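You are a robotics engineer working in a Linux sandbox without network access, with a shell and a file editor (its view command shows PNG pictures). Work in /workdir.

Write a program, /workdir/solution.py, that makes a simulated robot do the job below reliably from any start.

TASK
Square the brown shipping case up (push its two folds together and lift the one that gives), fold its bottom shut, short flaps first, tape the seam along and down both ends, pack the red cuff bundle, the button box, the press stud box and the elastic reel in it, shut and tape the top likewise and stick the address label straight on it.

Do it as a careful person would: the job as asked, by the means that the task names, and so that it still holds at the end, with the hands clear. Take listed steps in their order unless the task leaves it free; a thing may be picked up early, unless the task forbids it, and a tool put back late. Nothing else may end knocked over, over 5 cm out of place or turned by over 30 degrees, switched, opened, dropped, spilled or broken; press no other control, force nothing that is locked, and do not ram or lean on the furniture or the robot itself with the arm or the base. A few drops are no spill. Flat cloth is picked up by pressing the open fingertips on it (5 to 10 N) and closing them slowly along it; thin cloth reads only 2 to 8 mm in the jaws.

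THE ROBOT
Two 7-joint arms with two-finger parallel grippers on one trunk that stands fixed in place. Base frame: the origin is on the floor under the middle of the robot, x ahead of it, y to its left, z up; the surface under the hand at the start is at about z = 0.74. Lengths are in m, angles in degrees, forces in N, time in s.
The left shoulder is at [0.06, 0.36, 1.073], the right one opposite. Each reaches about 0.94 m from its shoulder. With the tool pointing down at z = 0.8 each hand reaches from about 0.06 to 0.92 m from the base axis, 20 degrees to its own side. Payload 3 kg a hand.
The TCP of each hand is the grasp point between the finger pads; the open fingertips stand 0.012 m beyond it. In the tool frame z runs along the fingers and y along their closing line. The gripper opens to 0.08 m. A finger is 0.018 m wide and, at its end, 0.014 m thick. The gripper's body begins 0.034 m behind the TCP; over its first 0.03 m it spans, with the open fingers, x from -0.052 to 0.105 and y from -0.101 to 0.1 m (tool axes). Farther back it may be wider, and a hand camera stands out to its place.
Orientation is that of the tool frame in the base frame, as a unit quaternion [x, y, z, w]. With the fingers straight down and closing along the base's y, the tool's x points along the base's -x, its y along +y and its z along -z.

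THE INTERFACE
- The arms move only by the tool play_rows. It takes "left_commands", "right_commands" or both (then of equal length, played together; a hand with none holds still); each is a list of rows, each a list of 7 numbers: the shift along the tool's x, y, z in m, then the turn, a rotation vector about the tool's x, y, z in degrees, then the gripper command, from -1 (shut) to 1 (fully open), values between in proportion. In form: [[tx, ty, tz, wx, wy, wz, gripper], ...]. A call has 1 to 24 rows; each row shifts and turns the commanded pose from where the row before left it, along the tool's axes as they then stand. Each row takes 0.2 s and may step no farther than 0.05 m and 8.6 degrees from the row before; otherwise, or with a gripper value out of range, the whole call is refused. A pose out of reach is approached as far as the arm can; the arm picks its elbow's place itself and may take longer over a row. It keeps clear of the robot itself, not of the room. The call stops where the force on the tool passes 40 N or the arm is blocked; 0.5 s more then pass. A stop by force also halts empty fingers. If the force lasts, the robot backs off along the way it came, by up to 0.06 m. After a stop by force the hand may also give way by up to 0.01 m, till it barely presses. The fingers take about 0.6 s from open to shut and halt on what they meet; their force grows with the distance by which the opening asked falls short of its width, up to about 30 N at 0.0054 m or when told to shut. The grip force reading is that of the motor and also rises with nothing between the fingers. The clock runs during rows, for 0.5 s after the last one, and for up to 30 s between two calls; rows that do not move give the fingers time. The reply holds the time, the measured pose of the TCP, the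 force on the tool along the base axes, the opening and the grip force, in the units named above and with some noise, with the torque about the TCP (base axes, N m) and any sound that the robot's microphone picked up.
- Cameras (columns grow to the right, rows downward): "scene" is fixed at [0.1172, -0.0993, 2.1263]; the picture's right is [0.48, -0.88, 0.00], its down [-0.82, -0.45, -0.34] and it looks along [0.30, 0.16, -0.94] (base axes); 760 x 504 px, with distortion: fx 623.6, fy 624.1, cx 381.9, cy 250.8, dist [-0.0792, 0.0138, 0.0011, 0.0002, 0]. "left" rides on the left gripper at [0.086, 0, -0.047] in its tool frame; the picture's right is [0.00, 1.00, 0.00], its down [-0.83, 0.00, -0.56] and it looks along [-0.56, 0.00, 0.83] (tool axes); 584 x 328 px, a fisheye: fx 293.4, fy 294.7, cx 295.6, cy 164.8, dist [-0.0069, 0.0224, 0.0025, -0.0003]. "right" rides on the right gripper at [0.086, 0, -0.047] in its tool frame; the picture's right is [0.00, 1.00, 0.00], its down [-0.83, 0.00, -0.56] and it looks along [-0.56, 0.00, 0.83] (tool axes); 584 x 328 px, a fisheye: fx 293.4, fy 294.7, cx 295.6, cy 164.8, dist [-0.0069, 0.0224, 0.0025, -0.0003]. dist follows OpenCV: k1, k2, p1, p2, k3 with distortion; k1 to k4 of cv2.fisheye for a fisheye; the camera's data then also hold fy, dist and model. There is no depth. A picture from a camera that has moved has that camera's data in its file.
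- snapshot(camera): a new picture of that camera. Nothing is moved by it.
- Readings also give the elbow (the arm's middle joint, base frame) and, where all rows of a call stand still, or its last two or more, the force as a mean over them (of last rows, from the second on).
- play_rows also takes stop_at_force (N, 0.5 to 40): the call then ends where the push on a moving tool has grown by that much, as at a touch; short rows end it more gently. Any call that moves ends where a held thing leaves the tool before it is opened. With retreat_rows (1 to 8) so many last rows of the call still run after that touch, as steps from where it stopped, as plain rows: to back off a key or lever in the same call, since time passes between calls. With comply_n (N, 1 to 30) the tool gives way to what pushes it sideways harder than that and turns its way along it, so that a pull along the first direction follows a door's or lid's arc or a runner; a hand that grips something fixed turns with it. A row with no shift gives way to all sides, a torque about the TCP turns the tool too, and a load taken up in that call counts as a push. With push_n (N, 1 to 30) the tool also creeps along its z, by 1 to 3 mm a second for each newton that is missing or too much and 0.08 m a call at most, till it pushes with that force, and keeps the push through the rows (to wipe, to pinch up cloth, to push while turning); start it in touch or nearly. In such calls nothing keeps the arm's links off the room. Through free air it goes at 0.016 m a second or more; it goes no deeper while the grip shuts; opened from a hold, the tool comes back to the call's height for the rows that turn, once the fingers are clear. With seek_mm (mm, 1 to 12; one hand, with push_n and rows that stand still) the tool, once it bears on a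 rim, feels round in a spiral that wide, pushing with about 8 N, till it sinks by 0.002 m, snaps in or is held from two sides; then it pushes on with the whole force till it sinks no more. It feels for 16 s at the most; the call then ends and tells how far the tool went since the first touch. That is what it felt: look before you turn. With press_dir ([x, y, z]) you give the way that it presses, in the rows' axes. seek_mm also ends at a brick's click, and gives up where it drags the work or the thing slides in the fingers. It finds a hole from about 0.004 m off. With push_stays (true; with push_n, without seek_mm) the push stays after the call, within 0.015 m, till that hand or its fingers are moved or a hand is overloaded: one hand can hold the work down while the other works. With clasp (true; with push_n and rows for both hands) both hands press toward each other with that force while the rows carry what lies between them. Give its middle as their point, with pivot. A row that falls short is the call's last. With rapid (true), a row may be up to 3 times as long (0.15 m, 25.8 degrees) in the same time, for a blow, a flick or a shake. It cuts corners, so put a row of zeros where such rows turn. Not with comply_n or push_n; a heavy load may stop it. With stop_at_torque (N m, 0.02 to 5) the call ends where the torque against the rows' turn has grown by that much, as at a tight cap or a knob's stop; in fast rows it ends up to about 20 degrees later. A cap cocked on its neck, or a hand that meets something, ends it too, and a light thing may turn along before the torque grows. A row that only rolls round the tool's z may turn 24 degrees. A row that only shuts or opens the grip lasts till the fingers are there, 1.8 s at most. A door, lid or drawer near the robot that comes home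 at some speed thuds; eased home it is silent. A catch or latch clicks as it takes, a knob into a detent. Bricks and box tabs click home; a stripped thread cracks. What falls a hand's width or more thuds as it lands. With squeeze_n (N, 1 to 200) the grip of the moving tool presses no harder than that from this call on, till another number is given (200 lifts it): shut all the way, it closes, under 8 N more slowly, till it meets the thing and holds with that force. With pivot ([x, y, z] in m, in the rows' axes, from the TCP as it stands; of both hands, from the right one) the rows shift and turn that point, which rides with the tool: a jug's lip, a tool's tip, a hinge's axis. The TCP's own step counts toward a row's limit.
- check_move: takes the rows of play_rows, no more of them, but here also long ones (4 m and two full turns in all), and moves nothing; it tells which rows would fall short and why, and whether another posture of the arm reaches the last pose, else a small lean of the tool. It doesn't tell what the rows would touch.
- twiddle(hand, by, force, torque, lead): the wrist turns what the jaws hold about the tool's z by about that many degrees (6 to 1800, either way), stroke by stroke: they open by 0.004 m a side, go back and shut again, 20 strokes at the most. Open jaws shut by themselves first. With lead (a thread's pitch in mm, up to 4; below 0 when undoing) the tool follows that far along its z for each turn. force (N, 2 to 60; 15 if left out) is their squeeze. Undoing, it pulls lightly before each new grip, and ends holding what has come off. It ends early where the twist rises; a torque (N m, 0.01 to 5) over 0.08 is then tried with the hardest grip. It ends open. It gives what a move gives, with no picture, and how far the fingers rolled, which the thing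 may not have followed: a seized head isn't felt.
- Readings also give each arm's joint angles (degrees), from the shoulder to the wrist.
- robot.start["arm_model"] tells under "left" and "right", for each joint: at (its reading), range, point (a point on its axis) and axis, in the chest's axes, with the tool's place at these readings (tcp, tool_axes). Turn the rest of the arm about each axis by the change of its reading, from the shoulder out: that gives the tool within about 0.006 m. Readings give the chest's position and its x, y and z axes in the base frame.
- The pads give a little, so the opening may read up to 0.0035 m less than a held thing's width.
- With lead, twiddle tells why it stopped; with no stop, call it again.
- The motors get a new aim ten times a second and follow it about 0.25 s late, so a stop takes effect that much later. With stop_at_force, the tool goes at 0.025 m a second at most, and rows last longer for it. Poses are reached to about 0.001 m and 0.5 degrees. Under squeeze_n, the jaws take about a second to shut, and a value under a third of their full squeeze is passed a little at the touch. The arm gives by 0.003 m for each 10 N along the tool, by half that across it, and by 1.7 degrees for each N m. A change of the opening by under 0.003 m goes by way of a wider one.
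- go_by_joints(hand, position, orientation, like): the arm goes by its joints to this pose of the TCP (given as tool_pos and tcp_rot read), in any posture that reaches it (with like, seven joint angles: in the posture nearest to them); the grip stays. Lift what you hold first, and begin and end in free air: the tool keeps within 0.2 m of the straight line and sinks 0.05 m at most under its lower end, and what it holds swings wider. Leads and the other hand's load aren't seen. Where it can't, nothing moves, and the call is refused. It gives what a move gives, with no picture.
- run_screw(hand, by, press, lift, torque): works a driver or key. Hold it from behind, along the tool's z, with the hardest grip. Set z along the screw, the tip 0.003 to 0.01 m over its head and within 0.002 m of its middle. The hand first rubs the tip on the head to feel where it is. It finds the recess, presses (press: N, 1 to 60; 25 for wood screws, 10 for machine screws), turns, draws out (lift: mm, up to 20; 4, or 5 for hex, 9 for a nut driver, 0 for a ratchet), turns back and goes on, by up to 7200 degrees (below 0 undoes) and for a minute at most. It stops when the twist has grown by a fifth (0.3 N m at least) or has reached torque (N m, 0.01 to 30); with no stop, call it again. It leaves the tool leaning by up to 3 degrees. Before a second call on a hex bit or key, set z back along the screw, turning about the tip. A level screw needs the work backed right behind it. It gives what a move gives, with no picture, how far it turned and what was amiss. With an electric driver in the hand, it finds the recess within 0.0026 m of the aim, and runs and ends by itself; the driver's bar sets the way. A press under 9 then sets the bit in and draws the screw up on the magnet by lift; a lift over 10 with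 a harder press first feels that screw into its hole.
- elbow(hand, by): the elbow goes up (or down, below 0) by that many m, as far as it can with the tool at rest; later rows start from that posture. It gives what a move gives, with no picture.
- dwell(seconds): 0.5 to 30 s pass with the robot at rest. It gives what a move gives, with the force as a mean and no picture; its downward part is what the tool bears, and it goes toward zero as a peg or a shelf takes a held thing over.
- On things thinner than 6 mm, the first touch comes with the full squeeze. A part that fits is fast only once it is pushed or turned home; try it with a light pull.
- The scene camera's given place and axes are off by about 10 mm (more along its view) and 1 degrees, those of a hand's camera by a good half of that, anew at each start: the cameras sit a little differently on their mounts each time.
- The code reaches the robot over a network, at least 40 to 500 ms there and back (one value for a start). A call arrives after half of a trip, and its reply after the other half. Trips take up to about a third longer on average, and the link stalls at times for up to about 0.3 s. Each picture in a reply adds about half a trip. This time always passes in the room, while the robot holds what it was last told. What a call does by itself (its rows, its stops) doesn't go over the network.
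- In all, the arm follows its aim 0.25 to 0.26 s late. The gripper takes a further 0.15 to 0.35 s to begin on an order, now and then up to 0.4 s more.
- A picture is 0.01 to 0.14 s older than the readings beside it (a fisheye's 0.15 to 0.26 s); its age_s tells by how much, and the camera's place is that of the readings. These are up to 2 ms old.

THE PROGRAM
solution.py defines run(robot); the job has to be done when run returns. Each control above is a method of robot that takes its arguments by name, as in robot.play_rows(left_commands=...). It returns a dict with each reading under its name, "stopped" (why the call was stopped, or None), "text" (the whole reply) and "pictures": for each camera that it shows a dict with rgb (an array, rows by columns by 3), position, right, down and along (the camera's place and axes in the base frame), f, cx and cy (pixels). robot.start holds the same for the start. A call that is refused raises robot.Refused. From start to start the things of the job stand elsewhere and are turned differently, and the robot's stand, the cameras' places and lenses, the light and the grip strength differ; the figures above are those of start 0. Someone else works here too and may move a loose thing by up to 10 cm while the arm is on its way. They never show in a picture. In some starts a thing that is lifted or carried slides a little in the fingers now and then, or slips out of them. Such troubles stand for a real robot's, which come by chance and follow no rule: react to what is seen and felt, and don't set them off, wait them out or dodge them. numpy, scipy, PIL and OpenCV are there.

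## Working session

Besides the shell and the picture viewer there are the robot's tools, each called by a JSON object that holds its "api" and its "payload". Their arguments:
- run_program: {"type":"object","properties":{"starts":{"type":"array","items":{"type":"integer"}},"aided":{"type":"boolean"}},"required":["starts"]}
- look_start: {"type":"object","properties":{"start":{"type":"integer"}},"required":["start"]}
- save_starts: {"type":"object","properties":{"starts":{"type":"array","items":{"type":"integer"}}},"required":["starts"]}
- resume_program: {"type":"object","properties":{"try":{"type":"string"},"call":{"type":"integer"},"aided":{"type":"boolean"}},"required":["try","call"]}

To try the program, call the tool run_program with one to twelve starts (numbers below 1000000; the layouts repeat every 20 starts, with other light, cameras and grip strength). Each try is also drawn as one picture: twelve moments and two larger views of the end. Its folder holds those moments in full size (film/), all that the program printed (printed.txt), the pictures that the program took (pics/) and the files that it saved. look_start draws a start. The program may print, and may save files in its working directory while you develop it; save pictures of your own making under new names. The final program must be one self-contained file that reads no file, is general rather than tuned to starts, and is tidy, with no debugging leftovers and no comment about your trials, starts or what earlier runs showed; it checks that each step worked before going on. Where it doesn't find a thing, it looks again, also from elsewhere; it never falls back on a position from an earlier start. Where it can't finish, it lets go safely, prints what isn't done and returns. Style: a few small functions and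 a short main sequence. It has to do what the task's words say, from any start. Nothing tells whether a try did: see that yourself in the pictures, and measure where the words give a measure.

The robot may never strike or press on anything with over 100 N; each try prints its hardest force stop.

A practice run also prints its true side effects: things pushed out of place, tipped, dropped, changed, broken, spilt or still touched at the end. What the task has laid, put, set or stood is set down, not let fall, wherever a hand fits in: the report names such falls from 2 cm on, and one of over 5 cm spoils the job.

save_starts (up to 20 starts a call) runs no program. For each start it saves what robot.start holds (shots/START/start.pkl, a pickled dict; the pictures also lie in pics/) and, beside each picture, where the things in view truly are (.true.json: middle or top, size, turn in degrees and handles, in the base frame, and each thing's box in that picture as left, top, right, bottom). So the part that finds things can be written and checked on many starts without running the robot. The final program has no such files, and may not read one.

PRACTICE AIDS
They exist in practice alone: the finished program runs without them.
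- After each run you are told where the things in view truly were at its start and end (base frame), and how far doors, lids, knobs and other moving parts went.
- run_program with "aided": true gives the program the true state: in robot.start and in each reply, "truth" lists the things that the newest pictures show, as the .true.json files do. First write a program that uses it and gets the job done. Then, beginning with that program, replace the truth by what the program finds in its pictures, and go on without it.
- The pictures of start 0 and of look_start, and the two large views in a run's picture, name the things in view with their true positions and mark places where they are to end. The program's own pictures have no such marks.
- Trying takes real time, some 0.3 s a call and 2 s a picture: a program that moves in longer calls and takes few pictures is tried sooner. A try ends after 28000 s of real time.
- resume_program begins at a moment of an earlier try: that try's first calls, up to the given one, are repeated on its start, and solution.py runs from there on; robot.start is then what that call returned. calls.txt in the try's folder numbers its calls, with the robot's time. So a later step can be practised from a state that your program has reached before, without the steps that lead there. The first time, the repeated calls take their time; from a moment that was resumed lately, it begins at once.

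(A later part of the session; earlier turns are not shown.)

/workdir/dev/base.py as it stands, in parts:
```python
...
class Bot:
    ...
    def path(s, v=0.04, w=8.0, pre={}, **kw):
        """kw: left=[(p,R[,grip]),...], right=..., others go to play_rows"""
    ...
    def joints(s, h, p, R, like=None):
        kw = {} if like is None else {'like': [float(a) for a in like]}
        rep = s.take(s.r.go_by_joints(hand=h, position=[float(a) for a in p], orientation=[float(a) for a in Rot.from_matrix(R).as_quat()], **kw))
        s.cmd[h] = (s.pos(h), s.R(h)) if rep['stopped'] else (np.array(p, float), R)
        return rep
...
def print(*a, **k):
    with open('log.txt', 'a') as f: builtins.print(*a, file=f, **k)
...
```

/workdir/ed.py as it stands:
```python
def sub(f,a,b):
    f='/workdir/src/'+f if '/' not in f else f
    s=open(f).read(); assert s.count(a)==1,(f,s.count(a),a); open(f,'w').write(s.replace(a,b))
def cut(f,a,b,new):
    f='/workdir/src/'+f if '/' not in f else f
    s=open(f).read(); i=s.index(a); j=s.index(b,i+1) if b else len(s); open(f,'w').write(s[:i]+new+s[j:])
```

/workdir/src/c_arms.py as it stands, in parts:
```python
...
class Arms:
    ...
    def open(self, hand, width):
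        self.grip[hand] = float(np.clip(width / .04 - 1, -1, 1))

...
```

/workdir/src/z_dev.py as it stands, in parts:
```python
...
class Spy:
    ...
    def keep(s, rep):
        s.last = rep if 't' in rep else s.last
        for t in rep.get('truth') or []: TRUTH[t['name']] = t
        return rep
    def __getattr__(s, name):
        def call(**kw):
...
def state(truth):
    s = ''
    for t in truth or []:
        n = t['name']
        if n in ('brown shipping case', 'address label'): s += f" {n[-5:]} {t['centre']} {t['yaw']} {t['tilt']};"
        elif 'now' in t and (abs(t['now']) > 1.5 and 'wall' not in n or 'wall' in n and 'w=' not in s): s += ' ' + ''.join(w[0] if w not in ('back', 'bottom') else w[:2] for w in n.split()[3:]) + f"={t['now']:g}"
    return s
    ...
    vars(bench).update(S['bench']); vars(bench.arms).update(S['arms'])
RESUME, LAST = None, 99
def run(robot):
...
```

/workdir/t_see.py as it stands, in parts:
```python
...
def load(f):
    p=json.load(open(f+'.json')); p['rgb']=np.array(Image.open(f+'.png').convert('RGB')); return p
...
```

{"api": "run_program", "payload": {"starts": [40,42,43,55,47,53], "aided": true}}

```text
start 40: the program ran to its end; ended at 157 s after 73 calls; force stops 0; side effects: none; picture: runs/045_start40/film.png
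truly, at the start (base frame, m): brown shipping case middle [0.533, 0.014, 0.742], turned -86.0 degrees; red cuff bundle middle [0.605, 0.292, 0.762], turned -173.0 degrees; brown shipping case inside top [0.488, 0.01, 0.818], turned -86.0 degrees; button box middle [0.593, 0.42, 0.762], turned -89.0 degrees; press stud box middle [0.509, 0.412, 0.764], turned -81.0 degrees; elastic reel middle [0.52, 0.277, 0.766], turned -175.0 degrees; address label middle [0.751, -0.3, 0.815], turned -90.0 degrees; brown shipping case back top flap middle [0.632, -0.13, 0.751], turned to 0.0 degrees (shut 90.0, open 0.0); brown shipping case back wall middle [0.543, -0.136, 0.751], turned to 178.0 degrees (shut 90.0, open 0.0); label feeder middle [0.777, -0.3, 0.777], turned -90.0 degrees; brown shipping case back bottom flap middle [0.454, -0.142, 0.751], turned to 0.0 degrees (shut 90.0, open 0.0); grey trims tray middle [0.558, 0.346, 0.748], turned -175.0 degrees; brown shipping case front top flap middle [0.621, 0.02, 0.742], turned to 0.0 degrees (shut 90.0, open 0.0); brown shipping case left top flap middle [0.615, 0.055, 0.748], turned to 0.0 degrees (shut 90.0, open 0.0); brown shipping case left wall middle [0.53, 0.049, 0.748], turned to 2.0 degrees (shut 90.0, open 0.0); shipping case leaflet middle [0.857, 0.07, 0.873], turned -90.0 degrees
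truly, at the end (base frame, m): brown shipping case middle [0.433, -0.05, 0.866], turned -105.0 degrees; red cuff bundle middle [0.605, 0.292, 0.762], turned -173.0 degrees; brown shipping case inside top [0.507, -0.07, 0.911], turned -105.0 degrees; button box middle [0.593, 0.42, 0.762], turned -89.0 degrees; press stud box middle [0.509, 0.412, 0.764], turned -81.0 degrees; elastic reel middle [0.52, 0.277, 0.766], turned -175.0 degrees; address label middle [0.751, -0.3, 0.815], turned -90.0 degrees; brown shipping case back bottom flap middle [0.581, -0.09, 0.955], turned to 0.2 degrees (shut 90.0, open 0.0); brown shipping case front bottom flap middle [0.433, -0.05, 0.955], turned to 0.1 degrees (shut 90.0, open 0.0); brown shipping case left bottom flap middle [0.536, 0.038, 0.951], turned to 0.0 degrees (shut 90.0, open 0.0); brown shipping case right bottom flap middle [0.477, -0.179, 0.951], turned to -1.2 degrees (shut 90.0, open 0.0); brown shipping case back wall middle [0.581, -0.09, 0.866], turned to 90.3 degrees (shut 90.0, open 0.0); brown shipping case left wall middle [0.536, 0.038, 0.866], turned to 89.7 degrees (shut 90.0, open 0.0); brown shipping case right wall middle [0.478, -0.178, 0.866], turned to 89.7 degrees (shut 90.0, open 0.0); brown shipping case back top flap middle [0.58, -0.09, 0.778], turned to 1.4 degrees (shut 90.0, open 0.0); brown shipping case front top flap middle [0.433, -0.05, 0.778], turned to 0.3 degrees (shut 90.0, open 0.0)
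truly, parts that move: brown shipping case back top flap turns from 90 (shut) to 0 (open) degrees: 0 at the start, -1.1 to 1.4 on the way, 1.4 at the end; brown shipping case back wall turns from 90 (shut) to 0 (open) degrees: 178 at the start, 45 to 178 on the way, 90.3 at the end; brown shipping case back bottom flap turns from 90 (shut) to 0 (open) degrees: 0 at the start, -11.6 to 0.5 on the way, 0.2 at the end; brown shipping case front top flap turns from 90 (shut) to 0 (open) degrees: 0 at the start, 0 to 1.4 on the way, 0.3 at the end; brown shipping case left top flap turns from 90 (shut) to 0 (open) degrees: 0 at the start, -1.3 to 0 on the way, -1.3 at the end; brown shipping case left wall turns from 90 (shut) to 0 (open) degrees: 2 at the start, 2 to 135 on the way, 89.7 at the end; brown shipping case front bottom flap turns from 90 (shut) to 0 (open) degrees: 0 at the start, 0 to 0.1 on the way, 0.1 at the end; brown shipping case left bottom flap turns from 90 (shut) to 0 (open) degrees: 0 at the start, 0 to 0 on the way, 0 at the end

start 42: the program ran to its end; ended at 163 s after 74 calls; force stops 0; side effects: none; picture: runs/045_start42/film.png
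truly, at the start (base frame, m): brown shipping case middle [0.454, 0.087, 0.742], turned -54.0 degrees; red cuff bundle middle [0.48, 0.381, 0.762], turned 73.0 degrees; brown shipping case inside top [0.418, 0.061, 0.818], turned -54.0 degrees; button box middle [0.602, 0.34, 0.762], turned 157.0 degrees; press stud box middle [0.629, 0.421, 0.764], turned 165.0 degrees; elastic reel middle [0.501, 0.465, 0.766], turned 71.0 degrees; address label middle [0.713, -0.165, 0.815], turned -55.0 degrees; brown shipping case back wall middle [0.542, -0.034, 0.751], turned to 178.0 degrees (shut 90.0, open 0.0); brown shipping case back top flap middle [0.614, 0.018, 0.751], turned to 0.0 degrees (shut 90.0, open 0.0); brown shipping case back bottom flap middle [0.47, -0.086, 0.751], turned to 0.0 degrees (shut 90.0, open 0.0); brown shipping case left wall middle [0.433, 0.116, 0.748], turned to 2.0 degrees (shut 90.0, open 0.0); brown shipping case front top flap middle [0.526, 0.139, 0.742], turned to 0.0 degrees (shut 90.0, open 0.0); brown shipping case front bottom flap middle [0.382, 0.035, 0.742], turned to 0.0 degrees (shut 90.0, open 0.0); grey trims tray middle [0.549, 0.402, 0.748], turned 71.0 degrees; brown shipping case left top flap middle [0.502, 0.165, 0.748], turned to 0.0 degrees (shut 90.0, open 0.0); brown shipping case left bottom flap middle [0.365, 0.066, 0.748], turned to 0.0 degrees (shut 90.0, open 0.0)
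truly, at the end (base frame, m): brown shipping case middle [0.44, -0.057, 0.866], turned -87.0 degrees; red cuff bundle middle [0.48, 0.381, 0.762], turned 73.0 degrees; brown shipping case inside top [0.517, -0.053, 0.911], turned -87.0 degrees; button box middle [0.602, 0.34, 0.762], turned 157.0 degrees; press stud box middle [0.629, 0.421, 0.764], turned 165.0 degrees; elastic reel middle [0.501, 0.465, 0.766], turned 71.0 degrees; address label middle [0.713, -0.165, 0.815], turned -55.0 degrees; brown shipping case back bottom flap middle [0.597, -0.027, 0.955], turned to -8.6 degrees (shut 90.0, open 0.0); brown shipping case left bottom flap middle [0.51, 0.069, 0.951], turned to 0.0 degrees (shut 90.0, open 0.0); brown shipping case front bottom flap middle [0.441, -0.057, 0.955], turned to 0.2 degrees (shut 90.0, open 0.0); brown shipping case right bottom flap middle [0.522, -0.154, 0.951], turned to 0.0 degrees (shut 90.0, open 0.0); brown shipping case back wall middle [0.591, -0.027, 0.866], turned to 81.7 degrees (shut 90.0, open 0.0); brown shipping case left wall middle [0.51, 0.069, 0.866], turned to 98.3 degrees (shut 90.0, open 0.0); brown shipping case right wall middle [0.522, -0.154, 0.866], turned to 98.3 degrees (shut 90.0, open 0.0); brown shipping case back top flap middle [0.592, -0.027, 0.778], turned to -1.0 degrees (shut 90.0, open 0.0); brown shipping case left top flap middle [0.51, 0.07, 0.782], turned to -1.1 degrees (shut 90.0, open 0.0)
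truly, parts that move: brown shipping case back wall turns from 90 (shut) to 0 (open) degrees: 178 at the start, 45 to 178 on the way, 81.7 at the end; brown shipping case back top flap turns from 90 (shut) to 0 (open) degrees: 0 at the start, -1.2 to 0 on the way, -1 at the end; brown shipping case back bottom flap turns from 90 (shut) to 0 (open) degrees: 0 at the start, -29.8 to 0 on the way, -8.6 at the end; brown shipping case left wall turns from 90 (shut) to 0 (open) degrees: 2 at the start, 2 to 135 on the way, 98.3 at the end; brown shipping case front top flap turns from 90 (shut) to 0 (open) degrees: 0 at the start, -0.1 to 2.2 on the way, 1 at the end; brown shipping case front bottom flap turns from 90 (shut) to 0 (open) degrees: 0 at the start, 0 to 0.2 on the way, 0.2 at the end; brown shipping case left top flap turns from 90 (shut) to 0 (open) degrees: 0 at the start, -1.4 to 0 on the way, -1.1 at the end; brown shipping case left bottom flap turns from 90 (shut) to 0 (open) degrees: 0 at the start, 0 to 0 on the way, 0 at the end

start 43: the program ran to its end; ended at 169 s after 74 calls; force stops 0; side effects: none; picture: runs/045_start43/film.png
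truly, at the start (base frame, m): brown shipping case middle [0.508, -0.087, 0.742], turned -72.0 degrees; red cuff bundle middle [0.684, 0.283, 0.762], turned -161.0 degrees; brown shipping case inside top [0.465, -0.1, 0.818], turned -72.0 degrees; button box middle [0.647, 0.406, 0.762], turned -77.0 degrees; press stud box middle [0.566, 0.382, 0.764], turned -69.0 degrees; elastic reel middle [0.603, 0.252, 0.766], turned -163.0 degrees; address label middle [0.853, -0.254, 0.815], turned -96.0 degrees; brown shipping case back wall middle [0.554, -0.229, 0.751], turned to 178.0 degrees (shut 90.0, open 0.0); grey trims tray middle [0.627, 0.327, 0.748], turned -163.0 degrees; brown shipping case back bottom flap middle [0.469, -0.256, 0.751], turned to 0.0 degrees (shut 90.0, open 0.0); brown shipping case back top flap middle [0.638, -0.202, 0.751], turned to 0.0 degrees (shut 90.0, open 0.0); brown shipping case front bottom flap middle [0.423, -0.114, 0.742], turned to 0.0 degrees (shut 90.0, open 0.0); brown shipping case left wall middle [0.497, -0.053, 0.748], turned to 2.0 degrees (shut 90.0, open 0.0); brown shipping case front top flap middle [0.592, -0.059, 0.742], turned to 0.0 degrees (shut 90.0, open 0.0); brown shipping case left bottom flap middle [0.416, -0.079, 0.748], turned to 0.0 degrees (shut 90.0, open 0.0); brown shipping case left top flap middle [0.578, -0.027, 0.748], turned to 0.0 degrees (shut 90.0, open 0.0)
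truly, at the end (base frame, m): brown shipping case middle [0.482, -0.107, 0.866], turned -97.0 degrees; red cuff bundle middle [0.684, 0.283, 0.762], turned -161.0 degrees; brown shipping case inside top [0.559, -0.116, 0.911], turned -97.0 degrees; button box middle [0.647, 0.406, 0.762], turned -77.0 degrees; press stud box middle [0.566, 0.382, 0.764], turned -69.0 degrees; elastic reel middle [0.603, 0.252, 0.766], turned -163.0 degrees; address label middle [0.853, -0.254, 0.815], turned -96.0 degrees; brown shipping case back bottom flap middle [0.639, -0.106, 0.955], turned to -4.2 degrees (shut 90.0, open 0.0); brown shipping case front bottom flap middle [0.482, -0.107, 0.955], turned to 0.1 degrees (shut 90.0, open 0.0); brown shipping case left bottom flap middle [0.572, 0.005, 0.951], turned to 0.0 degrees (shut 90.0, open 0.0); brown shipping case right bottom flap middle [0.547, -0.217, 0.951], turned to 0.0 degrees (shut 90.0, open 0.0); brown shipping case back wall middle [0.636, -0.105, 0.866], turned to 82.7 degrees (shut 90.0, open 0.0); brown shipping case left wall middle [0.572, 0.005, 0.866], turned to 97.3 degrees (shut 90.0, open 0.0); brown shipping case right wall middle [0.547, -0.217, 0.866], turned to 97.3 degrees (shut 90.0, open 0.0); brown shipping case back top flap middle [0.637, -0.105, 0.778], turned to -1.0 degrees (shut 90.0, open 0.0); brown shipping case left top flap middle [0.572, 0.006, 0.782], turned to -1.1 degrees (shut 90.0, open 0.0)
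truly, parts that move: brown shipping case back wall turns from 90 (shut) to 0 (open) degrees: 178 at the start, 45 to 178 on the way, 82.7 at the end; brown shipping case back bottom flap turns from 90 (shut) to 0 (open) degrees: 0 at the start, -19.3 to 0 on the way, -4.2 at the end; brown shipping case back top flap turns from 90 (shut) to 0 (open) degrees: 0 at the start, -1.1 to 0 on the way, -1 at the end; brown shipping case front bottom flap turns from 90 (shut) to 0 (open) degrees: 0 at the start, 0 to 0.1 on the way, 0.1 at the end; brown shipping case left wall turns from 90 (shut) to 0 (open) degrees: 2 at the start, 2 to 135 on the way, 97.3 at the end; brown shipping case front top flap turns from 90 (shut) to 0 (open) degrees: 0 at the start, 0 to 1.3 on the way, 0 at the end; brown shipping case left bottom flap turns from 90 (shut) to 0 (open) degrees: 0 at the start, 0 to 0 on the way, 0 at the end; brown shipping case left top flap turns from 90 (shut) to 0 (open) degrees: 0 at the start, -1.4 to 0 on the way, -1.1 at the end

start 55: the program ran to its end; ended at 156 s after 73 calls; force stops 0; side effects: none; picture: runs/045_start55/film.png
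truly, at the start (base frame, m): brown shipping case middle [0.522, 0.045, 0.742], turned -101.0 degrees; red cuff bundle middle [0.52, 0.424, 0.762], turned 75.0 degrees; brown shipping case inside top [0.478, 0.053, 0.818], turned -101.0 degrees; button box middle [0.642, 0.388, 0.762], turned 159.0 degrees; press stud box middle [0.666, 0.469, 0.764], turned 167.0 degrees; elastic reel middle [0.537, 0.509, 0.766], turned 73.0 degrees; address label middle [0.853, -0.194, 0.815], turned -78.0 degrees; brown shipping case back top flap middle [0.581, -0.119, 0.751], turned to 0.0 degrees (shut 90.0, open 0.0); brown shipping case front top flap middle [0.609, 0.029, 0.742], turned to 0.0 degrees (shut 90.0, open 0.0); brown shipping case left top flap middle [0.612, 0.064, 0.748], turned to 0.0 degrees (shut 90.0, open 0.0); brown shipping case back wall middle [0.494, -0.102, 0.751], turned to 178.0 degrees (shut 90.0, open 0.0); brown shipping case left wall middle [0.529, 0.08, 0.748], turned to 2.0 degrees (shut 90.0, open 0.0); grey trims tray middle [0.587, 0.448, 0.748], turned 73.0 degrees; brown shipping case back bottom flap middle [0.407, -0.086, 0.751], turned to 0.0 degrees (shut 90.0, open 0.0); brown shipping case front bottom flap middle [0.435, 0.062, 0.742], turned to 0.0 degrees (shut 90.0, open 0.0); brown shipping case left bottom flap middle [0.445, 0.095, 0.748], turned to 0.0 degrees (shut 90.0, open 0.0)
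truly, at the end (base frame, m): brown shipping case middle [0.445, 0.094, 0.866], turned -105.0 degrees; red cuff bundle middle [0.52, 0.424, 0.762], turned 75.0 degrees; brown shipping case inside top [0.52, 0.074, 0.911], turned -105.0 degrees; button box middle [0.642, 0.388, 0.762], turned 159.0 degrees; press stud box middle [0.666, 0.469, 0.764], turned 167.0 degrees; elastic reel middle [0.537, 0.509, 0.766], turned 73.0 degrees; address label middle [0.853, -0.194, 0.815], turned -78.0 degrees; brown shipping case back bottom flap middle [0.594, 0.054, 0.955], turned to -0.2 degrees (shut 90.0, open 0.0); brown shipping case front bottom flap middle [0.445, 0.094, 0.955], turned to 0.1 degrees (shut 90.0, open 0.0); brown shipping case right bottom flap middle [0.491, -0.035, 0.951], turned to -0.2 degrees (shut 90.0, open 0.0); brown shipping case left bottom flap middle [0.548, 0.182, 0.951], turned to 0.0 degrees (shut 90.0, open 0.0); brown shipping case back wall middle [0.594, 0.054, 0.866], turned to 90.3 degrees (shut 90.0, open 0.0); brown shipping case right wall middle [0.491, -0.035, 0.866], turned to 89.7 degrees (shut 90.0, open 0.0); brown shipping case left wall middle [0.548, 0.182, 0.866], turned to 89.7 degrees (shut 90.0, open 0.0); brown shipping case back top flap middle [0.593, 0.054, 0.778], turned to 1.1 degrees (shut 90.0, open 0.0); brown shipping case front top flap middle [0.446, 0.093, 0.778], turned to 0.5 degrees (shut 90.0, open 0.0)
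truly, parts that move: brown shipping case back top flap turns from 90 (shut) to 0 (open) degrees: 0 at the start, -0.8 to 1.1 on the way, 1.1 at the end; brown shipping case front top flap turns from 90 (shut) to 0 (open) degrees: 0 at the start, 0 to 1.3 on the way, 0.5 at the end; brown shipping case left top flap turns from 90 (shut) to 0 (open) degrees: 0 at the start, -1.4 to 0 on the way, -1.3 at the end; brown shipping case back wall turns from 90 (shut) to 0 (open) degrees: 178 at the start, 45 to 178 on the way, 90.3 at the end; brown shipping case left wall turns from 90 (shut) to 0 (open) degrees: 2 at the start, 2 to 135 on the way, 89.7 at the end; brown shipping case back bottom flap turns from 90 (shut) to 0 (open) degrees: 0 at the start, -14.5 to 0.7 on the way, -0.2 at the end; brown shipping case front bottom flap turns from 90 (shut) to 0 (open) degrees: 0 at the start, 0 to 0.1 on the way, 0.1 at the end; brown shipping case left bottom flap turns from 90 (shut) to 0 (open) degrees: 0 at the start, 0 to 0 on the way, 0 at the end

start 47: the program ran to its end; ended at 145 s after 62 calls; force stops 0; side effects: none; picture: runs/045_start47/film.png
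truly, at the start (base frame, m): brown shipping case middle [0.504, -0.179, 0.742], turned -78.0 degrees; red cuff bundle middle [0.62, 0.134, 0.762], turned -101.0 degrees; brown shipping case inside top [0.461, -0.189, 0.818], turned -78.0 degrees; button box middle [0.495, 0.162, 0.762], turned -17.0 degrees; press stud box middle [0.476, 0.08, 0.764], turned -9.0 degrees; elastic reel middle [0.607, 0.048, 0.766], turned -103.0 degrees; address label middle [0.788, -0.35, 0.815], turned -97.0 degrees; grey trims tray middle [0.554, 0.106, 0.748], turned -103.0 degrees; brown shipping case back wall middle [0.537, -0.326, 0.751], turned to 178.0 degrees (shut 90.0, open 0.0); brown shipping case back top flap middle [0.623, -0.307, 0.751], turned to 0.0 degrees (shut 90.0, open 0.0); brown shipping case back bottom flap middle [0.45, -0.345, 0.751], turned to 0.0 degrees (shut 90.0, open 0.0); brown shipping case left wall middle [0.497, -0.145, 0.748], turned to 2.0 degrees (shut 90.0, open 0.0); brown shipping case front top flap middle [0.591, -0.16, 0.742], turned to 0.0 degrees (shut 90.0, open 0.0); brown shipping case front bottom flap middle [0.418, -0.199, 0.742], turned to 0.0 degrees (shut 90.0, open 0.0); brown shipping case left top flap middle [0.58, -0.127, 0.748], turned to 0.0 degrees (shut 90.0, open 0.0); brown shipping case left bottom flap middle [0.414, -0.163, 0.748], turned to 0.0 degrees (shut 90.0, open 0.0)
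truly, at the end (base frame, m): brown shipping case middle [0.563, -0.305, 0.866], turned -88.0 degrees; red cuff bundle middle [0.62, 0.134, 0.762], turned -101.0 degrees; brown shipping case inside top [0.64, -0.302, 0.911], turned -88.0 degrees; button box middle [0.495, 0.162, 0.762], turned -17.0 degrees; press stud box middle [0.476, 0.08, 0.764], turned -9.0 degrees; elastic reel middle [0.607, 0.048, 0.766], turned -103.0 degrees; address label middle [0.788, -0.35, 0.815], turned -97.0 degrees; brown shipping case back bottom flap middle [0.72, -0.279, 0.955], turned to -8.8 degrees (shut 90.0, open 0.0); brown shipping case left bottom flap middle [0.634, -0.18, 0.951], turned to -0.0 degrees (shut 90.0, open 0.0); brown shipping case right bottom flap middle [0.643, -0.403, 0.951], turned to 0.0 degrees (shut 90.0, open 0.0); brown shipping case front bottom flap middle [0.563, -0.305, 0.955], turned to 0.1 degrees (shut 90.0, open 0.0); brown shipping case back wall middle [0.714, -0.279, 0.866], turned to 82.5 degrees (shut 90.0, open 0.0); brown shipping case left wall middle [0.634, -0.18, 0.866], turned to 97.5 degrees (shut 90.0, open 0.0); brown shipping case right wall middle [0.643, -0.403, 0.866], turned to 97.5 degrees (shut 90.0, open 0.0); brown shipping case back top flap middle [0.715, -0.279, 0.778], turned to -0.6 degrees (shut 90.0, open 0.0); brown shipping case left top flap middle [0.634, -0.179, 0.782], turned to -0.9 degrees (shut 90.0, open 0.0)
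truly, parts that move: brown shipping case back wall turns from 90 (shut) to 0 (open) degrees: 178 at the start, 45 to 178 on the way, 82.5 at the end; brown shipping case back top flap turns from 90 (shut) to 0 (open) degrees: 0 at the start, -1.4 to 0 on the way, -0.6 at the end; brown shipping case back bottom flap turns from 90 (shut) to 0 (open) degrees: 0 at the start, -31.5 to 0 on the way, -8.8 at the end; brown shipping case left wall turns from 90 (shut) to 0 (open) degrees: 2 at the start, 2 to 135 on the way, 97.5 at the end; brown shipping case front top flap turns from 90 (shut) to 0 (open) degrees: 0 at the start, -0.2 to 0.7 on the way, -0.2 at the end; brown shipping case front bottom flap turns from 90 (shut) to 0 (open) degrees: 0 at the start, 0 to 0.1 on the way, 0.1 at the end; brown shipping case left top flap turns from 90 (shut) to 0 (open) degrees: 0 at the start, -1.4 to 0 on the way, -0.9 at the end; brown shipping case left bottom flap turns from 90 (shut) to 0 (open) degrees: 0 at the start, 0 to 0 on the way, -0 at the end

start 53: the program ran to its end; ended at 141 s after 64 calls; force stops 0; side effects: none; picture: runs/045_start53/film.png
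truly, at the start (base frame, m): brown shipping case middle [0.603, -0.003, 0.742], turned -72.0 degrees; red cuff bundle middle [0.703, 0.307, 0.762], turned -95.0 degrees; brown shipping case inside top [0.56, -0.017, 0.818], turned -72.0 degrees; button box middle [0.576, 0.323, 0.762], turned -11.0 degrees; press stud box middle [0.565, 0.238, 0.764], turned -3.0 degrees; elastic reel middle [0.699, 0.22, 0.766], turned -97.0 degrees; address label middle [0.916, -0.2, 0.815], turned -56.0 degrees; brown shipping case back bottom flap middle [0.564, -0.173, 0.751], turned to 0.0 degrees (shut 90.0, open 0.0); brown shipping case back wall middle [0.648, -0.146, 0.751], turned to 178.0 degrees (shut 90.0, open 0.0); brown shipping case front bottom flap middle [0.518, -0.03, 0.742], turned to 0.0 degrees (shut 90.0, open 0.0); brown shipping case left bottom flap middle [0.511, 0.004, 0.748], turned to 0.0 degrees (shut 90.0, open 0.0); brown shipping case left wall middle [0.592, 0.03, 0.748], turned to 2.0 degrees (shut 90.0, open 0.0); brown shipping case back top flap middle [0.733, -0.119, 0.751], turned to 0.0 degrees (shut 90.0, open 0.0); brown shipping case front top flap middle [0.688, 0.024, 0.742], turned to 0.0 degrees (shut 90.0, open 0.0); grey trims tray middle [0.64, 0.272, 0.748], turned -97.0 degrees; brown shipping case left top flap middle [0.673, 0.056, 0.748], turned to 0.0 degrees (shut 90.0, open 0.0)
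truly, at the end (base frame, m): brown shipping case middle [0.601, -0.148, 0.866], turned -44.0 degrees; red cuff bundle middle [0.703, 0.307, 0.762], turned -96.0 degrees; brown shipping case inside top [0.654, -0.093, 0.911], turned -44.0 degrees; button box middle [0.576, 0.324, 0.762], turned -12.0 degrees; press stud box middle [0.565, 0.24, 0.764], turned -3.0 degrees; elastic reel middle [0.698, 0.221, 0.766], turned -97.0 degrees; address label middle [0.916, -0.2, 0.815], turned -56.0 degrees; brown shipping case back bottom flap middle [0.696, -0.021, 0.955], turned to -7.6 degrees (shut 90.0, open 0.0); brown shipping case front bottom flap middle [0.601, -0.148, 0.955], turned to 0.1 degrees (shut 90.0, open 0.0); brown shipping case left bottom flap middle [0.566, -0.009, 0.951], turned to 0.0 degrees (shut 90.0, open 0.0); brown shipping case right bottom flap middle [0.727, -0.164, 0.951], turned to 0.0 degrees (shut 90.0, open 0.0); brown shipping case back wall middle [0.692, -0.025, 0.866], turned to 82.5 degrees (shut 90.0, open 0.0); brown shipping case left wall middle [0.566, -0.009, 0.866], turned to 97.5 degrees (shut 90.0, open 0.0); brown shipping case right wall middle [0.727, -0.164, 0.866], turned to 97.5 degrees (shut 90.0, open 0.0); brown shipping case back top flap middle [0.693, -0.024, 0.778], turned to -0.9 degrees (shut 90.0, open 0.0); brown shipping case left top flap middle [0.565, -0.008, 0.782], turned to -1.2 degrees (shut 90.0, open 0.0)
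truly, parts that move: brown shipping case back bottom flap turns from 90 (shut) to 0 (open) degrees: 0 at the start, -32.3 to 0 on the way, -7.6 at the end; brown shipping case back wall turns from 90 (shut) to 0 (open) degrees: 178 at the start, 45 to 178 on the way, 82.5 at the end; brown shipping case front bottom flap turns from 90 (shut) to 0 (open) degrees: 0 at the start, 0 to 0.1 on the way, 0.1 at the end; brown shipping case left bottom flap turns from 90 (shut) to 0 (open) degrees: 0 at the start, 0 to 0 on the way, 0 at the end; brown shipping case left wall turns from 90 (shut) to 0 (open) degrees: 2 at the start, 2 to 135 on the way, 97.5 at the end; brown shipping case back top flap turns from 90 (shut) to 0 (open) degrees: 0 at the start, -1.2 to 0 on the way, -0.9 at the end; brown shipping case front top flap turns from 90 (shut) to 0 (open) degrees: 0 at the start, -1 to 1.5 on the way, 1.1 at the end; brown shipping case left top flap turns from 90 (shut) to 0 (open) degrees: 0 at the start, -1.2 to 0 on the way, -1.2 at the end
```

```bash
cd /workdir
for s in 40 42 47 53; do echo == $s; cut -c1-250 runs/045_start$s/log.txt | grep -v refit; done; tail -n 8 runs/045_start53/trace.txt | cut -c1-200
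```

```text
== 40
#0 find the things (call 0, t 0)
#1 open the case (call 15, t 15)
  best of 169: [  0.4524   0.0321 -85.875 ] 4 cpu 0
  best of 507: [  0.4979   0.0301 -75.    ] 14 cpu 0
#2 stand the case up (call 47, t 89)
  best of 250: [   0.506    -0.0805 -105.    ] 10 cpu 1
#3 square the case (call 57, t 114)
  REFUSED 68 go_by_joints it found no way there; nothing moved left [ 0.41 -0.05  1.15] [ 47.  -5.   3. 112.   0.  73.  34.] [16.8, -3.8, -11.4, 127.2, 61.6, 77.0, -121.4]
  REFUSED 71 go_by_joints it found no way there; nothing moved left [ 0.41 -0.05  1.15] [ 47.  -5.   3. 112.   0.  73.  34.] [-4.4, -20.4, -3.0, 130.0, -1.2, 70.6, -6.9]
  case [   0.5084   -0.073  -105.    ] skew 84 flaps 0 0 moved 0 err [2.5614 2.1625] -0.0 |  lw=89.7
TROUBLE a pose was out of reach call 72 ['square_case:1007', 'spy_find:1310', 'find_case:803', 'swing:477', 'go:423', 'move:419']
end 72 157.2 grip 15.5 0.0
== 42
#0 find the things (call 0, t 0)
#1 open the case (call 15, t 16)
  best of 104: [  0.436    0.0882 -54.25  ] -11 cpu 0
  best of 416: [   0.538     0.0439 -105.    ] 8 cpu 0
#2 stand the case up (call 48, t 96)
  best of 250: [   0.51      0.0048 -105.    ] 6 cpu 0
#3 square the case (call 58, t 121)
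  REFUSED 69 go_by_joints it found no way there; nothing moved left [0.41 0.04 1.15] [ 40. -15.   2. 123.   1.  72.  27.] [-17.7, -3.2, 11.6, 125.5, 56.9, 86.4, -125.8]
  REFUSED 72 go_by_joints it found no way there; nothing moved left [0.41 0.04 1.15] [ 40. -15.   2. 123.   1.  72.  27.] [-2.9, -20.6, -4.3, 130.2, -1.6, 70.3, -6.5]
  case [   0.5124    0.0122 -105.    ] skew 84 flaps 0 0 moved 0 err [-51.5732 -17.0015] -18.0 |  lw=98.3 babof=-8.6
TROUBLE a pose was out of reach call 73 ['square_case:1007', 'spy_find:1310', 'find_case:803', 'swing:477', 'go:423', 'move:419']
end 73 163.0 grip 28.4 0.1
== 47
#0 find the things (call 0, t 0)
#1 open the case (call 15, t 16)
  best of 117: [  0.5036  -0.1785 -78.    ] -4 cpu 0
  best of 481: [   0.6236   -0.1785 -105.    ] 5 cpu 1
#2 stand the case up (call 35, t 76)
  best of 250: [   0.634    -0.2451 -105.    ] 11 cpu 0
#3 square the case (call 46, t 102)
  REFUSED 57 go_by_joints it found no way there; nothing moved left [ 0.5  -0.16  1.15] [53. 23. -4. 75.  2. 82. 34.] [8.5, 23.8, 13.7, 92.7, 60.5, 66.1, -106.9]
  REFUSED 60 go_by_joints it found no way there; nothing moved left [ 0.5  -0.16  1.15] [53. 23. -4. 75.  2. 82. 34.] [-3.6, -20.5, -3.6, 130.0, -1.4, 70.5, -6.3]
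  case [   0.6364   -0.2376 -105.    ] skew 84 flaps 0 0 moved 0 err [-52.0131 -16.0841] -17.0 |  lw=97.5 babof=-8.8
TROUBLE a pose was out of reach call 61 ['square_case:1007', 'spy_find:1310', 'find_case:803', 'swing:477', 'go:423', 'move:419']
end 61 144.6 grip 29.5 0.1
== 53
#0 find the things (call 0, t 0)
#1 open the case (call 15, t 14)
  best of 117: [  0.603   -0.0025 -72.75  ] -9 cpu 0
  best of 481: [  0.603   -0.0025 -72.75  ] 4 cpu 0
#2 stand the case up (call 35, t 66)
  best of 250: [  0.614   -0.0576 -60.    ] -4 cpu 0
#3 square the case (call 46, t 92)
  REFUSED 57 go_by_joints it found no way there; nothing moved left [0.65 0.03 1.15] [  29.   23.    1.   75.   -0.   82. -121.] [128.7, 78.6, -118.3, 158.0, 119.4, 87.0, -88.9]
  case [  0.6486  -0.0845 -44.0625] skew 96 flaps 1 -1 moved 51 err [0.072  2.8892] -0.1 |  babof=-7.6 baw=82.5
TROUBLE a pose is out of reach call 63 ['square_case:1007', 'spy_find:1310', 'find_case:803', 'swing:472', 'by_joints:457', 'check:21']
end 63 138.7 grip 21.7 0.1
60 138s by_joints:459<swing:476 l [0.653 0.028 1.151] F[ 0.   0.  -0.9] T0.03 g0.0 m69
61 139s spy_look:1300<find_case:804 l [0.653 0.028 1.152] F[0.7 0.  0.2] T0.02 g0.0 m69 r [ 0.52  -0.103  1.151] F[0.4 0.2 0.5] T0.06 g0.0301 m60
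62 snap left ['spy_look:1300']   case [0.601, -0.148, 0.866] -44.0 90; label [0.916, -0.2, 0.815] -56.0 0; babof=-7.6 baw=82.5
63 snap right ['spy_look:1300']   case [0.601, -0.148, 0.866] -44.0 90; label [0.916, -0.2, 0.815] -56.0 0; babof=-7.6 baw=82.5
  case [  0.6486  -0.0845 -44.0625] skew 96 flaps 1 -1 moved 51 err [0.072  2.8892] -0.1 |  babof=-7.6 baw=82.5
TROUBLE a pose is out of reach call 63 ['square_case:1007', 'spy_find:1310', 'find_case:803', 'swing:472', 'by_joints:457', 'check:21']
end 63 138.7 grip 21.7 0.1
64 snap scene []   case [0.601, -0.148, 0.866] -44.0 90; label [0.916, -0.2, 0.815] -56.0 0; babof=-7.6 baw=82.5
```

```bash
cd /workdir; sed -n '/^#2/,$p' runs/045_start47/trace.txt | cut -c1-420 | grep -v snap; python3 - <<'E'
import pickle
f=open('/workdir/runs/045_start47/joints.pkl','rb')
while True:
    try: r=pickle.load(f)
    except EOFError: break
print(r[3]['text'][:900])
E
ls runs/045_start47/film
```

```text
#2 stand the case up (call 35, t 76)
  best of 250: [   0.634    -0.2451 -105.    ] 11 cpu 0
36 79s rise:452<swing:470 l [ 0.624 -0.02   1.113] F[ 0.4 -0.2 -0.5] T0.02 g0.0001 m74
37 82s by_joints:459<swing:472 l [0.499 0.42  1.14 ] F[-0.2  0.1  0.1] T0.03 g0.0001 m44
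38 83s rise:452<swing:470 r [ 0.549 -0.455  1.109] F[-0.6  0.3 -0.2] T0.05 g0.0498 m50
39 86s by_joints:459<swing:472 r [ 0.457 -0.24   1.11 ] F[0.6 0.1 0.2] T0.04 g0.0498 m14
40 88s stand_case:978 r [ 0.458 -0.24   0.827] F[ 0.  -0.2  0.1] T0.03 g0.0498 m21
41 91s stand_case:979 r [ 0.505 -0.254  0.824] F[ 0.6  0.1 -0.7] T0.04 g0.05 m28
42 93s jaws:430<stand_case:980 r [ 0.504 -0.254  0.825] F[ 1.1 -0.9  0.9] T0.45 g0.0032 m27
43 99s stand_case:981 r [ 0.673 -0.228  0.992] F[ 0.5 -0.3 -0.8] T0.05 g0.003 m62
44 100s stand_case:981 r [ 0.717 -0.227  0.987] F[-0.3 -0.6 -0.4] T0.06 g0.003 m73
45 102s stand_case:983 r [ 0.717 -0.227  0.985] F[ 0.3 -0.2 -1.4] T0.06 g0.003 m73 stopped in row 3 (right hand): the force on the tool changed by as much as was asked; the commanded pose now lies on the row's line, as far along as t
46 102s stand_case:984 r [ 0.717 -0.227  0.985] F[0.6 0.4 2.6] T0.07 g0.003 m73
#3 square the case (call 46, t 102)
47 106s by_joints:459<swing:472 l [0.698 0.064 1.11 ] F[-0.6  0.3  0.2] T0.02 g0.0001 m73
48 109s square_case:1000 l [ 0.777 -0.02   0.902] F[0.6 1.3 0.6] T0.02 g0.0001 m36
49 114s square_case:1001 l [ 0.628 -0.091  0.901] F[2.  1.4 0.4] T0.02 g0.0001 m58
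50 118s square_case:1001 l [ 0.618 -0.202  0.9  ] F[0.8 3.6 0.1] T0.07 g0.0001 m41
51 124s wait:434<square_case:1002 l [ 0.618 -0.203  0.9  ] F[-0.1  3.5 -0.2] T0.06 g0.0001 m41 r [ 0.718 -0.228  0.984] F[ 0.2 -3.5  0.9] T0.30 g0.0032 m73
52 128s square_case:1003 l [ 0.645 -0.069  0.899] F[-0.7 -0.5  0.2] T0.05 g0.0001 m57
53 130s square_case:1004 l [ 0.663 -0.014  1.049] F[ 0.6 -0.7 -1. ] T0.01 g0.0001 m71
54 132s jaws:430<unpinch:888 r [ 0.717 -0.227  0.983] F[ 0.3  0.1 -0.8] T0.04 g0.0301 m73
55 133s unpinch:889<square_case:1006 r [ 0.719 -0.226  1.062] F[ 0.6 -0.3 -1. ] T0.06 g0.0301 m76
56 134s rise:452<swing:470 l [ 0.663 -0.013  1.11 ] F[ 0.   0.4 -0.2] T0.06 g0.0001 m75 r [ 0.72  -0.227  1.106] F[0.9 0.6 0.9] T0.06 g0.0301 m77
  REFUSED 57 go_by_joints it found no way there; nothing moved left [ 0.5  -0.16  1.15] [53. 23. -4. 75.  2. 82. 34.] [8.5, 23.8, 13.7, 92.7, 60.5, 66.1, -106.9]
58 138s by_joints:459<swing:472 r [ 0.733 -0.265  1.151] F[-0.4 -1.  -0.6] T0.05 g0.0301 m52
59 141s by_joints:459<swing:474 l [0.5  0.42 1.14] F[0.3 0.6 0.1] T0.01 g0.0001 m44
  REFUSED 60 go_by_joints it found no way there; nothing moved left [ 0.5  -0.16  1.15] [53. 23. -4. 75.  2. 82. 34.] [-3.6, -20.5, -3.6, 130.0, -1.4, 70.5, -6.3]
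61 145s swing:477<find_case:803 l [ 0.497 -0.147  1.154] F[ 0.7  0.8 -0.8] T0.02 g0.0001 m72 left hand out of reach, approached as far as the arm can: row 13 (row 13: the arm would meet the other arm; short by 0.016 m and 0.0 degrees)
  case [   0.6364   -0.2376 -105.    ] skew 84 flaps 0 0 moved 0 err [-52.0131 -16.0841] -17.0 |  lw=97.5 babof=-8.8
TROUBLE a pose was out of reach call 61 ['square_case:1007', 'spy_find:1310', 'find_case:803', 'swing:477', 'go:423', 'move:419']
end 61 144.6 grip 29.5 0.1
t: 144.6
left_tool_pos: [0.4972, -0.1469, 1.1539]
left_tcp_rot: [0.126, 0.992, 0.0, 0.002]
left_force: [0.7, 0.8, -0.8]
left_ft_torque: [-0.02, 0.0, -0.01]
left_finger_gap: 0.0001
left_grip_force: 29.5
left_joint angles: [27.1, 22.9, 28.5, 78.1, -10.9, 81.6, 40.8]
left_elbow: [0.2082, 0.2409, 1.3363]
left hand out of reach, approached as far as the arm can: row 13 (row 13: the arm would meet the other arm; short by 0.016 m and 0.0 degrees)
right_tool_pos: [0.7333, -0.2655, 1.151]
right_tcp_rot: [0.991, -0.131, 0.0, -0.001]
right_force: [-0.3, -0.8, 0.3]
right_ft_torque: [-0.02, -0.02, 0.01]
right_finger_gap: 0.0301
right_grip_force: 0.1
right_joint angles: [9.0, 23.1, -1.4, 75.1, 0.7, 81.7, -157.3]
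right_elbow: [0.2581, -0.3322, 1.3328]
left joints allow a turn about the tool's z of: [260.0, -80.0]
chest position: [-0.0, 0.0001, 1.073]
chest axes: [[1.0, -0.0002, 0.0], [0.0002, 1.0, -0.0
00_0s.png
01_11s.png
02_33s.png
03_45s.png
04_60s.png
05_74s.png
06_79s.png
07_93s.png
08_106s.png
09_124s.png
10_141s.png
11_145s.png
```

View /workdir/runs/045_start47/film.png

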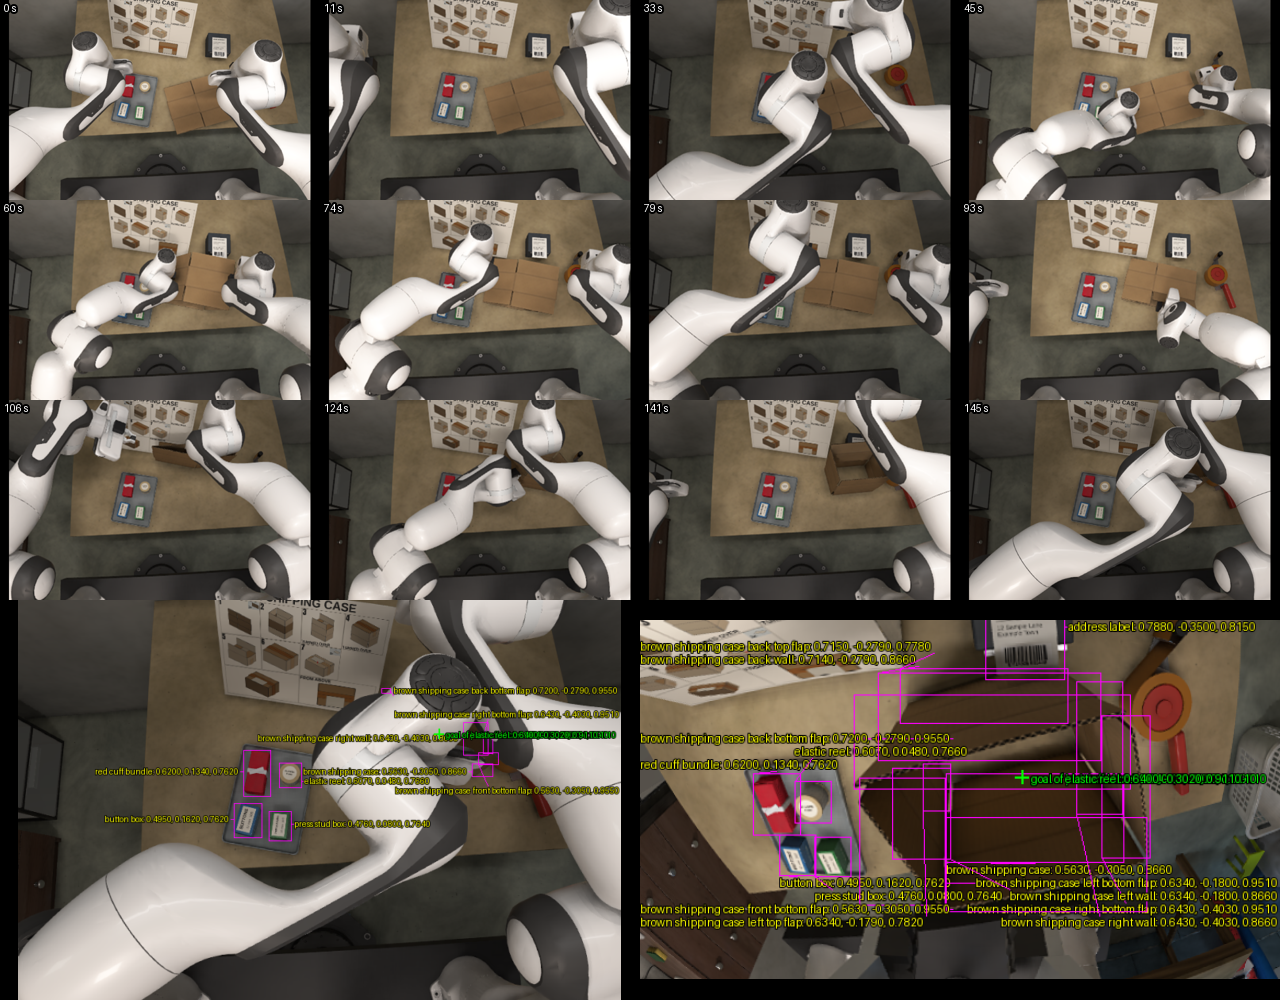

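```bash
cd /workdir; python3 - <<'E'
import sys; sys.path.insert(0,'/workdir')
from ed import *
sub('z_dev.py',"            return rep\n        return call","""            if PEEK and name != 'snapshot':
                T = {}
                for c in PEEK: s.n += 1; T.update({t['name']: t for t in s.r.snapshot(camera=c).get('truth') or []})
                with open('trace.txt', 'a') as o: builtins.print('      peek', state(T.values()), [t['centre'] for n, t in T.items() if n.endswith('back wall')], file=o)
            return rep
        return call""")
sub('z_dev.py',"RESUME, LAST = None, 99","RESUME, LAST, PEEK = None, 99, []")
sub('z_dev.py',"if n in ('brown shipping case', 'address label'):","if n == 'brown shipping case' or n == 'address label' and t['tilt'] + abs(t['centre'][2] - .815) > .002:")
sub('/workdir/mk',"if 'add' in o:","if 'peek' in o: s+=f\"PEEK = {o['peek'].split(',')}\\n\"\nif 'add' in o:")
E
./mk from=045_start47:3 last=4 peek=left,right,scene; sed -n 44,48p runs/045_start47/calls.txt
```

```text
resume 045_start47 call 46
1350 lines
44 100.1 s play_rows
45 101.5 s play_rows
46 102.3 s play_rows
47 105.7 s go_by_joints
48 108.6 s play_rows
```

{"api": "resume_program", "payload": {"try": "045_start47", "call": 46, "aided": true}}

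```text
start 47: the program ran to its end; ended at 157 s after 55 calls; force stops 0; side effects: none; picture: runs/046_start47/film.png
truly, at the start (base frame, m): brown shipping case middle [0.504, -0.179, 0.742], turned -78.0 degrees; red cuff bundle middle [0.62, 0.134, 0.762], turned -101.0 degrees; brown shipping case inside top [0.461, -0.189, 0.818], turned -78.0 degrees; button box middle [0.495, 0.162, 0.762], turned -17.0 degrees; press stud box middle [0.476, 0.08, 0.764], turned -9.0 degrees; elastic reel middle [0.607, 0.048, 0.766], turned -103.0 degrees; address label middle [0.788, -0.35, 0.815], turned -97.0 degrees; grey trims tray middle [0.554, 0.106, 0.748], turned -103.0 degrees; brown shipping case back wall middle [0.537, -0.326, 0.751], turned to 178.0 degrees (shut 90.0, open 0.0); brown shipping case back top flap middle [0.623, -0.307, 0.751], turned to 0.0 degrees (shut 90.0, open 0.0); brown shipping case back bottom flap middle [0.45, -0.345, 0.751], turned to 0.0 degrees (shut 90.0, open 0.0); brown shipping case left wall middle [0.497, -0.145, 0.748], turned to 2.0 degrees (shut 90.0, open 0.0); brown shipping case front top flap middle [0.591, -0.16, 0.742], turned to 0.0 degrees (shut 90.0, open 0.0); brown shipping case front bottom flap middle [0.418, -0.199, 0.742], turned to 0.0 degrees (shut 90.0, open 0.0); brown shipping case left top flap middle [0.58, -0.127, 0.748], turned to 0.0 degrees (shut 90.0, open 0.0); brown shipping case left bottom flap middle [0.414, -0.163, 0.748], turned to 0.0 degrees (shut 90.0, open 0.0)
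truly, at the end (base frame, m): brown shipping case middle [0.561, -0.304, 0.866], turned -88.0 degrees; red cuff bundle middle [0.62, 0.134, 0.762], turned -101.0 degrees; brown shipping case inside top [0.638, -0.301, 0.911], turned -88.0 degrees; button box middle [0.495, 0.162, 0.762], turned -17.0 degrees; press stud box middle [0.476, 0.08, 0.764], turned -9.0 degrees; elastic reel middle [0.607, 0.048, 0.766], turned -103.0 degrees; address label middle [0.788, -0.35, 0.815], turned -97.0 degrees; brown shipping case back bottom flap middle [0.718, -0.277, 0.955], turned to -8.4 degrees (shut 90.0, open 0.0); brown shipping case left bottom flap middle [0.633, -0.179, 0.951], turned to -0.0 degrees (shut 90.0, open 0.0); brown shipping case right bottom flap middle [0.64, -0.402, 0.951], turned to 0.0 degrees (shut 90.0, open 0.0); brown shipping case front bottom flap middle [0.561, -0.304, 0.955], turned to 0.1 degrees (shut 90.0, open 0.0); brown shipping case back wall middle [0.712, -0.277, 0.866], turned to 81.6 degrees (shut 90.0, open 0.0); brown shipping case left wall middle [0.633, -0.179, 0.866], turned to 98.4 degrees (shut 90.0, open 0.0); brown shipping case right wall middle [0.64, -0.402, 0.866], turned to 98.4 degrees (shut 90.0, open 0.0); brown shipping case back top flap middle [0.713, -0.277, 0.778], turned to -0.6 degrees (shut 90.0, open 0.0); brown shipping case left top flap middle [0.633, -0.178, 0.782], turned to -0.9 degrees (shut 90.0, open 0.0)
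truly, parts that move: brown shipping case back wall turns from 90 (shut) to 0 (open) degrees: 178 at the start, 45 to 178 on the way, 81.6 at the end; brown shipping case back top flap turns from 90 (shut) to 0 (open) degrees: 0 at the start, -1.4 to 0 on the way, -0.6 at the end; brown shipping case back bottom flap turns from 90 (shut) to 0 (open) degrees: 0 at the start, -31.5 to 0 on the way, -8.4 at the end; brown shipping case left wall turns from 90 (shut) to 0 (open) degrees: 2 at the start, 2 to 135 on the way, 98.4 at the end; brown shipping case front top flap turns from 90 (shut) to 0 (open) degrees: 0 at the start, -0.1 to 2.4 on the way, 0.8 at the end; brown shipping case front bottom flap turns from 90 (shut) to 0 (open) degrees: 0 at the start, 0 to 0.1 on the way, 0.1 at the end; brown shipping case left top flap turns from 90 (shut) to 0 (open) degrees: 0 at the start, -1.8 to 0 on the way, -0.9 at the end; brown shipping case left bottom flap turns from 90 (shut) to 0 (open) degrees: 0 at the start, 0 to 0 on the way, -0 at the end
```

```bash
cd /workdir; cut -c1-200 runs/046_start47/trace.txt | head -24
```

```text
#3 square the case (call 46, t 102)
47 106s by_joints:459<swing:472 l [0.699 0.064 1.11 ] F[ 0.4 -0.9 -1. ] T0.04 g0.0002 m73
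      peek   case [0.715, -0.111, 0.865] -105.0 80; babof=-10.5 baw=165.4 [[0.717, -0.262, 0.872]]
51 110s square_case:1000 l [ 0.776 -0.021  0.902] F[-0.4 -1.  -0.2] T0.03 g0.0002 m36
      peek   case [0.716, -0.111, 0.865] -105.0 80; babof=-10.3 lw=14.3 [[0.717, -0.262, 0.871]]
55 116s square_case:1001 l [ 0.628 -0.09   0.901] F[2.7 0.1 0.2] T0.01 g0.0002 m58
      peek   case [0.564, -0.205, 0.866] -103.0 89; babof=-2.7 lw=81.6 [[0.707, -0.261, 0.869]]
59 121s square_case:1001 l [ 0.618 -0.202  0.899] F[-0.8  3.4  0.3] T0.07 g0.0002 m41
      peek   case [0.578, -0.338, 0.867] -104.0 88; babof=-2.5 lw=135 [[0.71, -0.262, 0.87]]
63 128s wait:434<square_case:1002 l [ 0.618 -0.202  0.899] F[0.  3.7 0.9] T0.04 g0.0002 m41 r [ 0.717 -0.228  0.983] F[ 0.2 -3.5 -0.1] T0.35 g0.003 m73
      peek   case [0.578, -0.338, 0.867] -104.0 88; babof=-2.5 lw=135 [[0.71, -0.262, 0.87]]
67 132s square_case:1003 l [ 0.645 -0.069  0.899] F[1.  0.2 0.3] T0.05 g0.0002 m57
      peek   case [0.572, -0.328, 0.867] -105.0 88; babof=-2.6 baw=48.3 [[0.71, -0.261, 0.871]]
71 135s square_case:1004 l [ 0.663 -0.014  1.05 ] F[-0.3 -0.5 -0.5] T0.02 g0.0002 m72
      peek   case [0.572, -0.328, 0.867] -105.0 88; babof=-2.6 baw=48.5 [[0.71, -0.261, 0.871]]
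75 138s jaws:430<unpinch:888 r [ 0.717 -0.227  0.983] F[ 0.  -0.4  0.1] T0.01 g0.0301 m73
      peek   case [0.561, -0.304, 0.866] -88.0 90; babof=-8.4 baw=81.6 [[0.712, -0.277, 0.866]]
79 140s unpinch:889<square_case:1006 r [ 0.72  -0.226  1.061] F[-0.4  0.   0.1] T0.03 g0.0301 m76
      peek   case [0.561, -0.304, 0.866] -88.0 90; babof=-8.4 baw=81.6 [[0.712, -0.277, 0.866]]
83 142s rise:452<swing:470 l [ 0.663 -0.013  1.11 ] F[ 0.9 -0.3 -0.5] T0.06 g0.0002 m75 r [ 0.72  -0.227  1.106] F[ 0.   0.  -1.1] T0.03 g0.0301 m77
      peek   case [0.561, -0.304, 0.866] -88.0 90; babof=-8.4 baw=81.6 [[0.712, -0.277, 0.866]]
  REFUSED 87 go_by_joints it found no way there; nothing moved left [ 0.5  -0.16  1.15] [53. 23. -4. 75.  2. 82. 34.] [8.6, 23.8, 13.6, 92.8, 60.7, 66.0, -106.9]
88 146s by_joints:459<swing:472 r [ 0.734 -0.265  1.152] F[-0.3  0.   0.4] T0.03 g0.0301 m52
      peek   case [0.561, -0.304, 0.866] -88.0 90; babof=-8.4 baw=81.6 [[0.712, -0.277, 0.866]]
```

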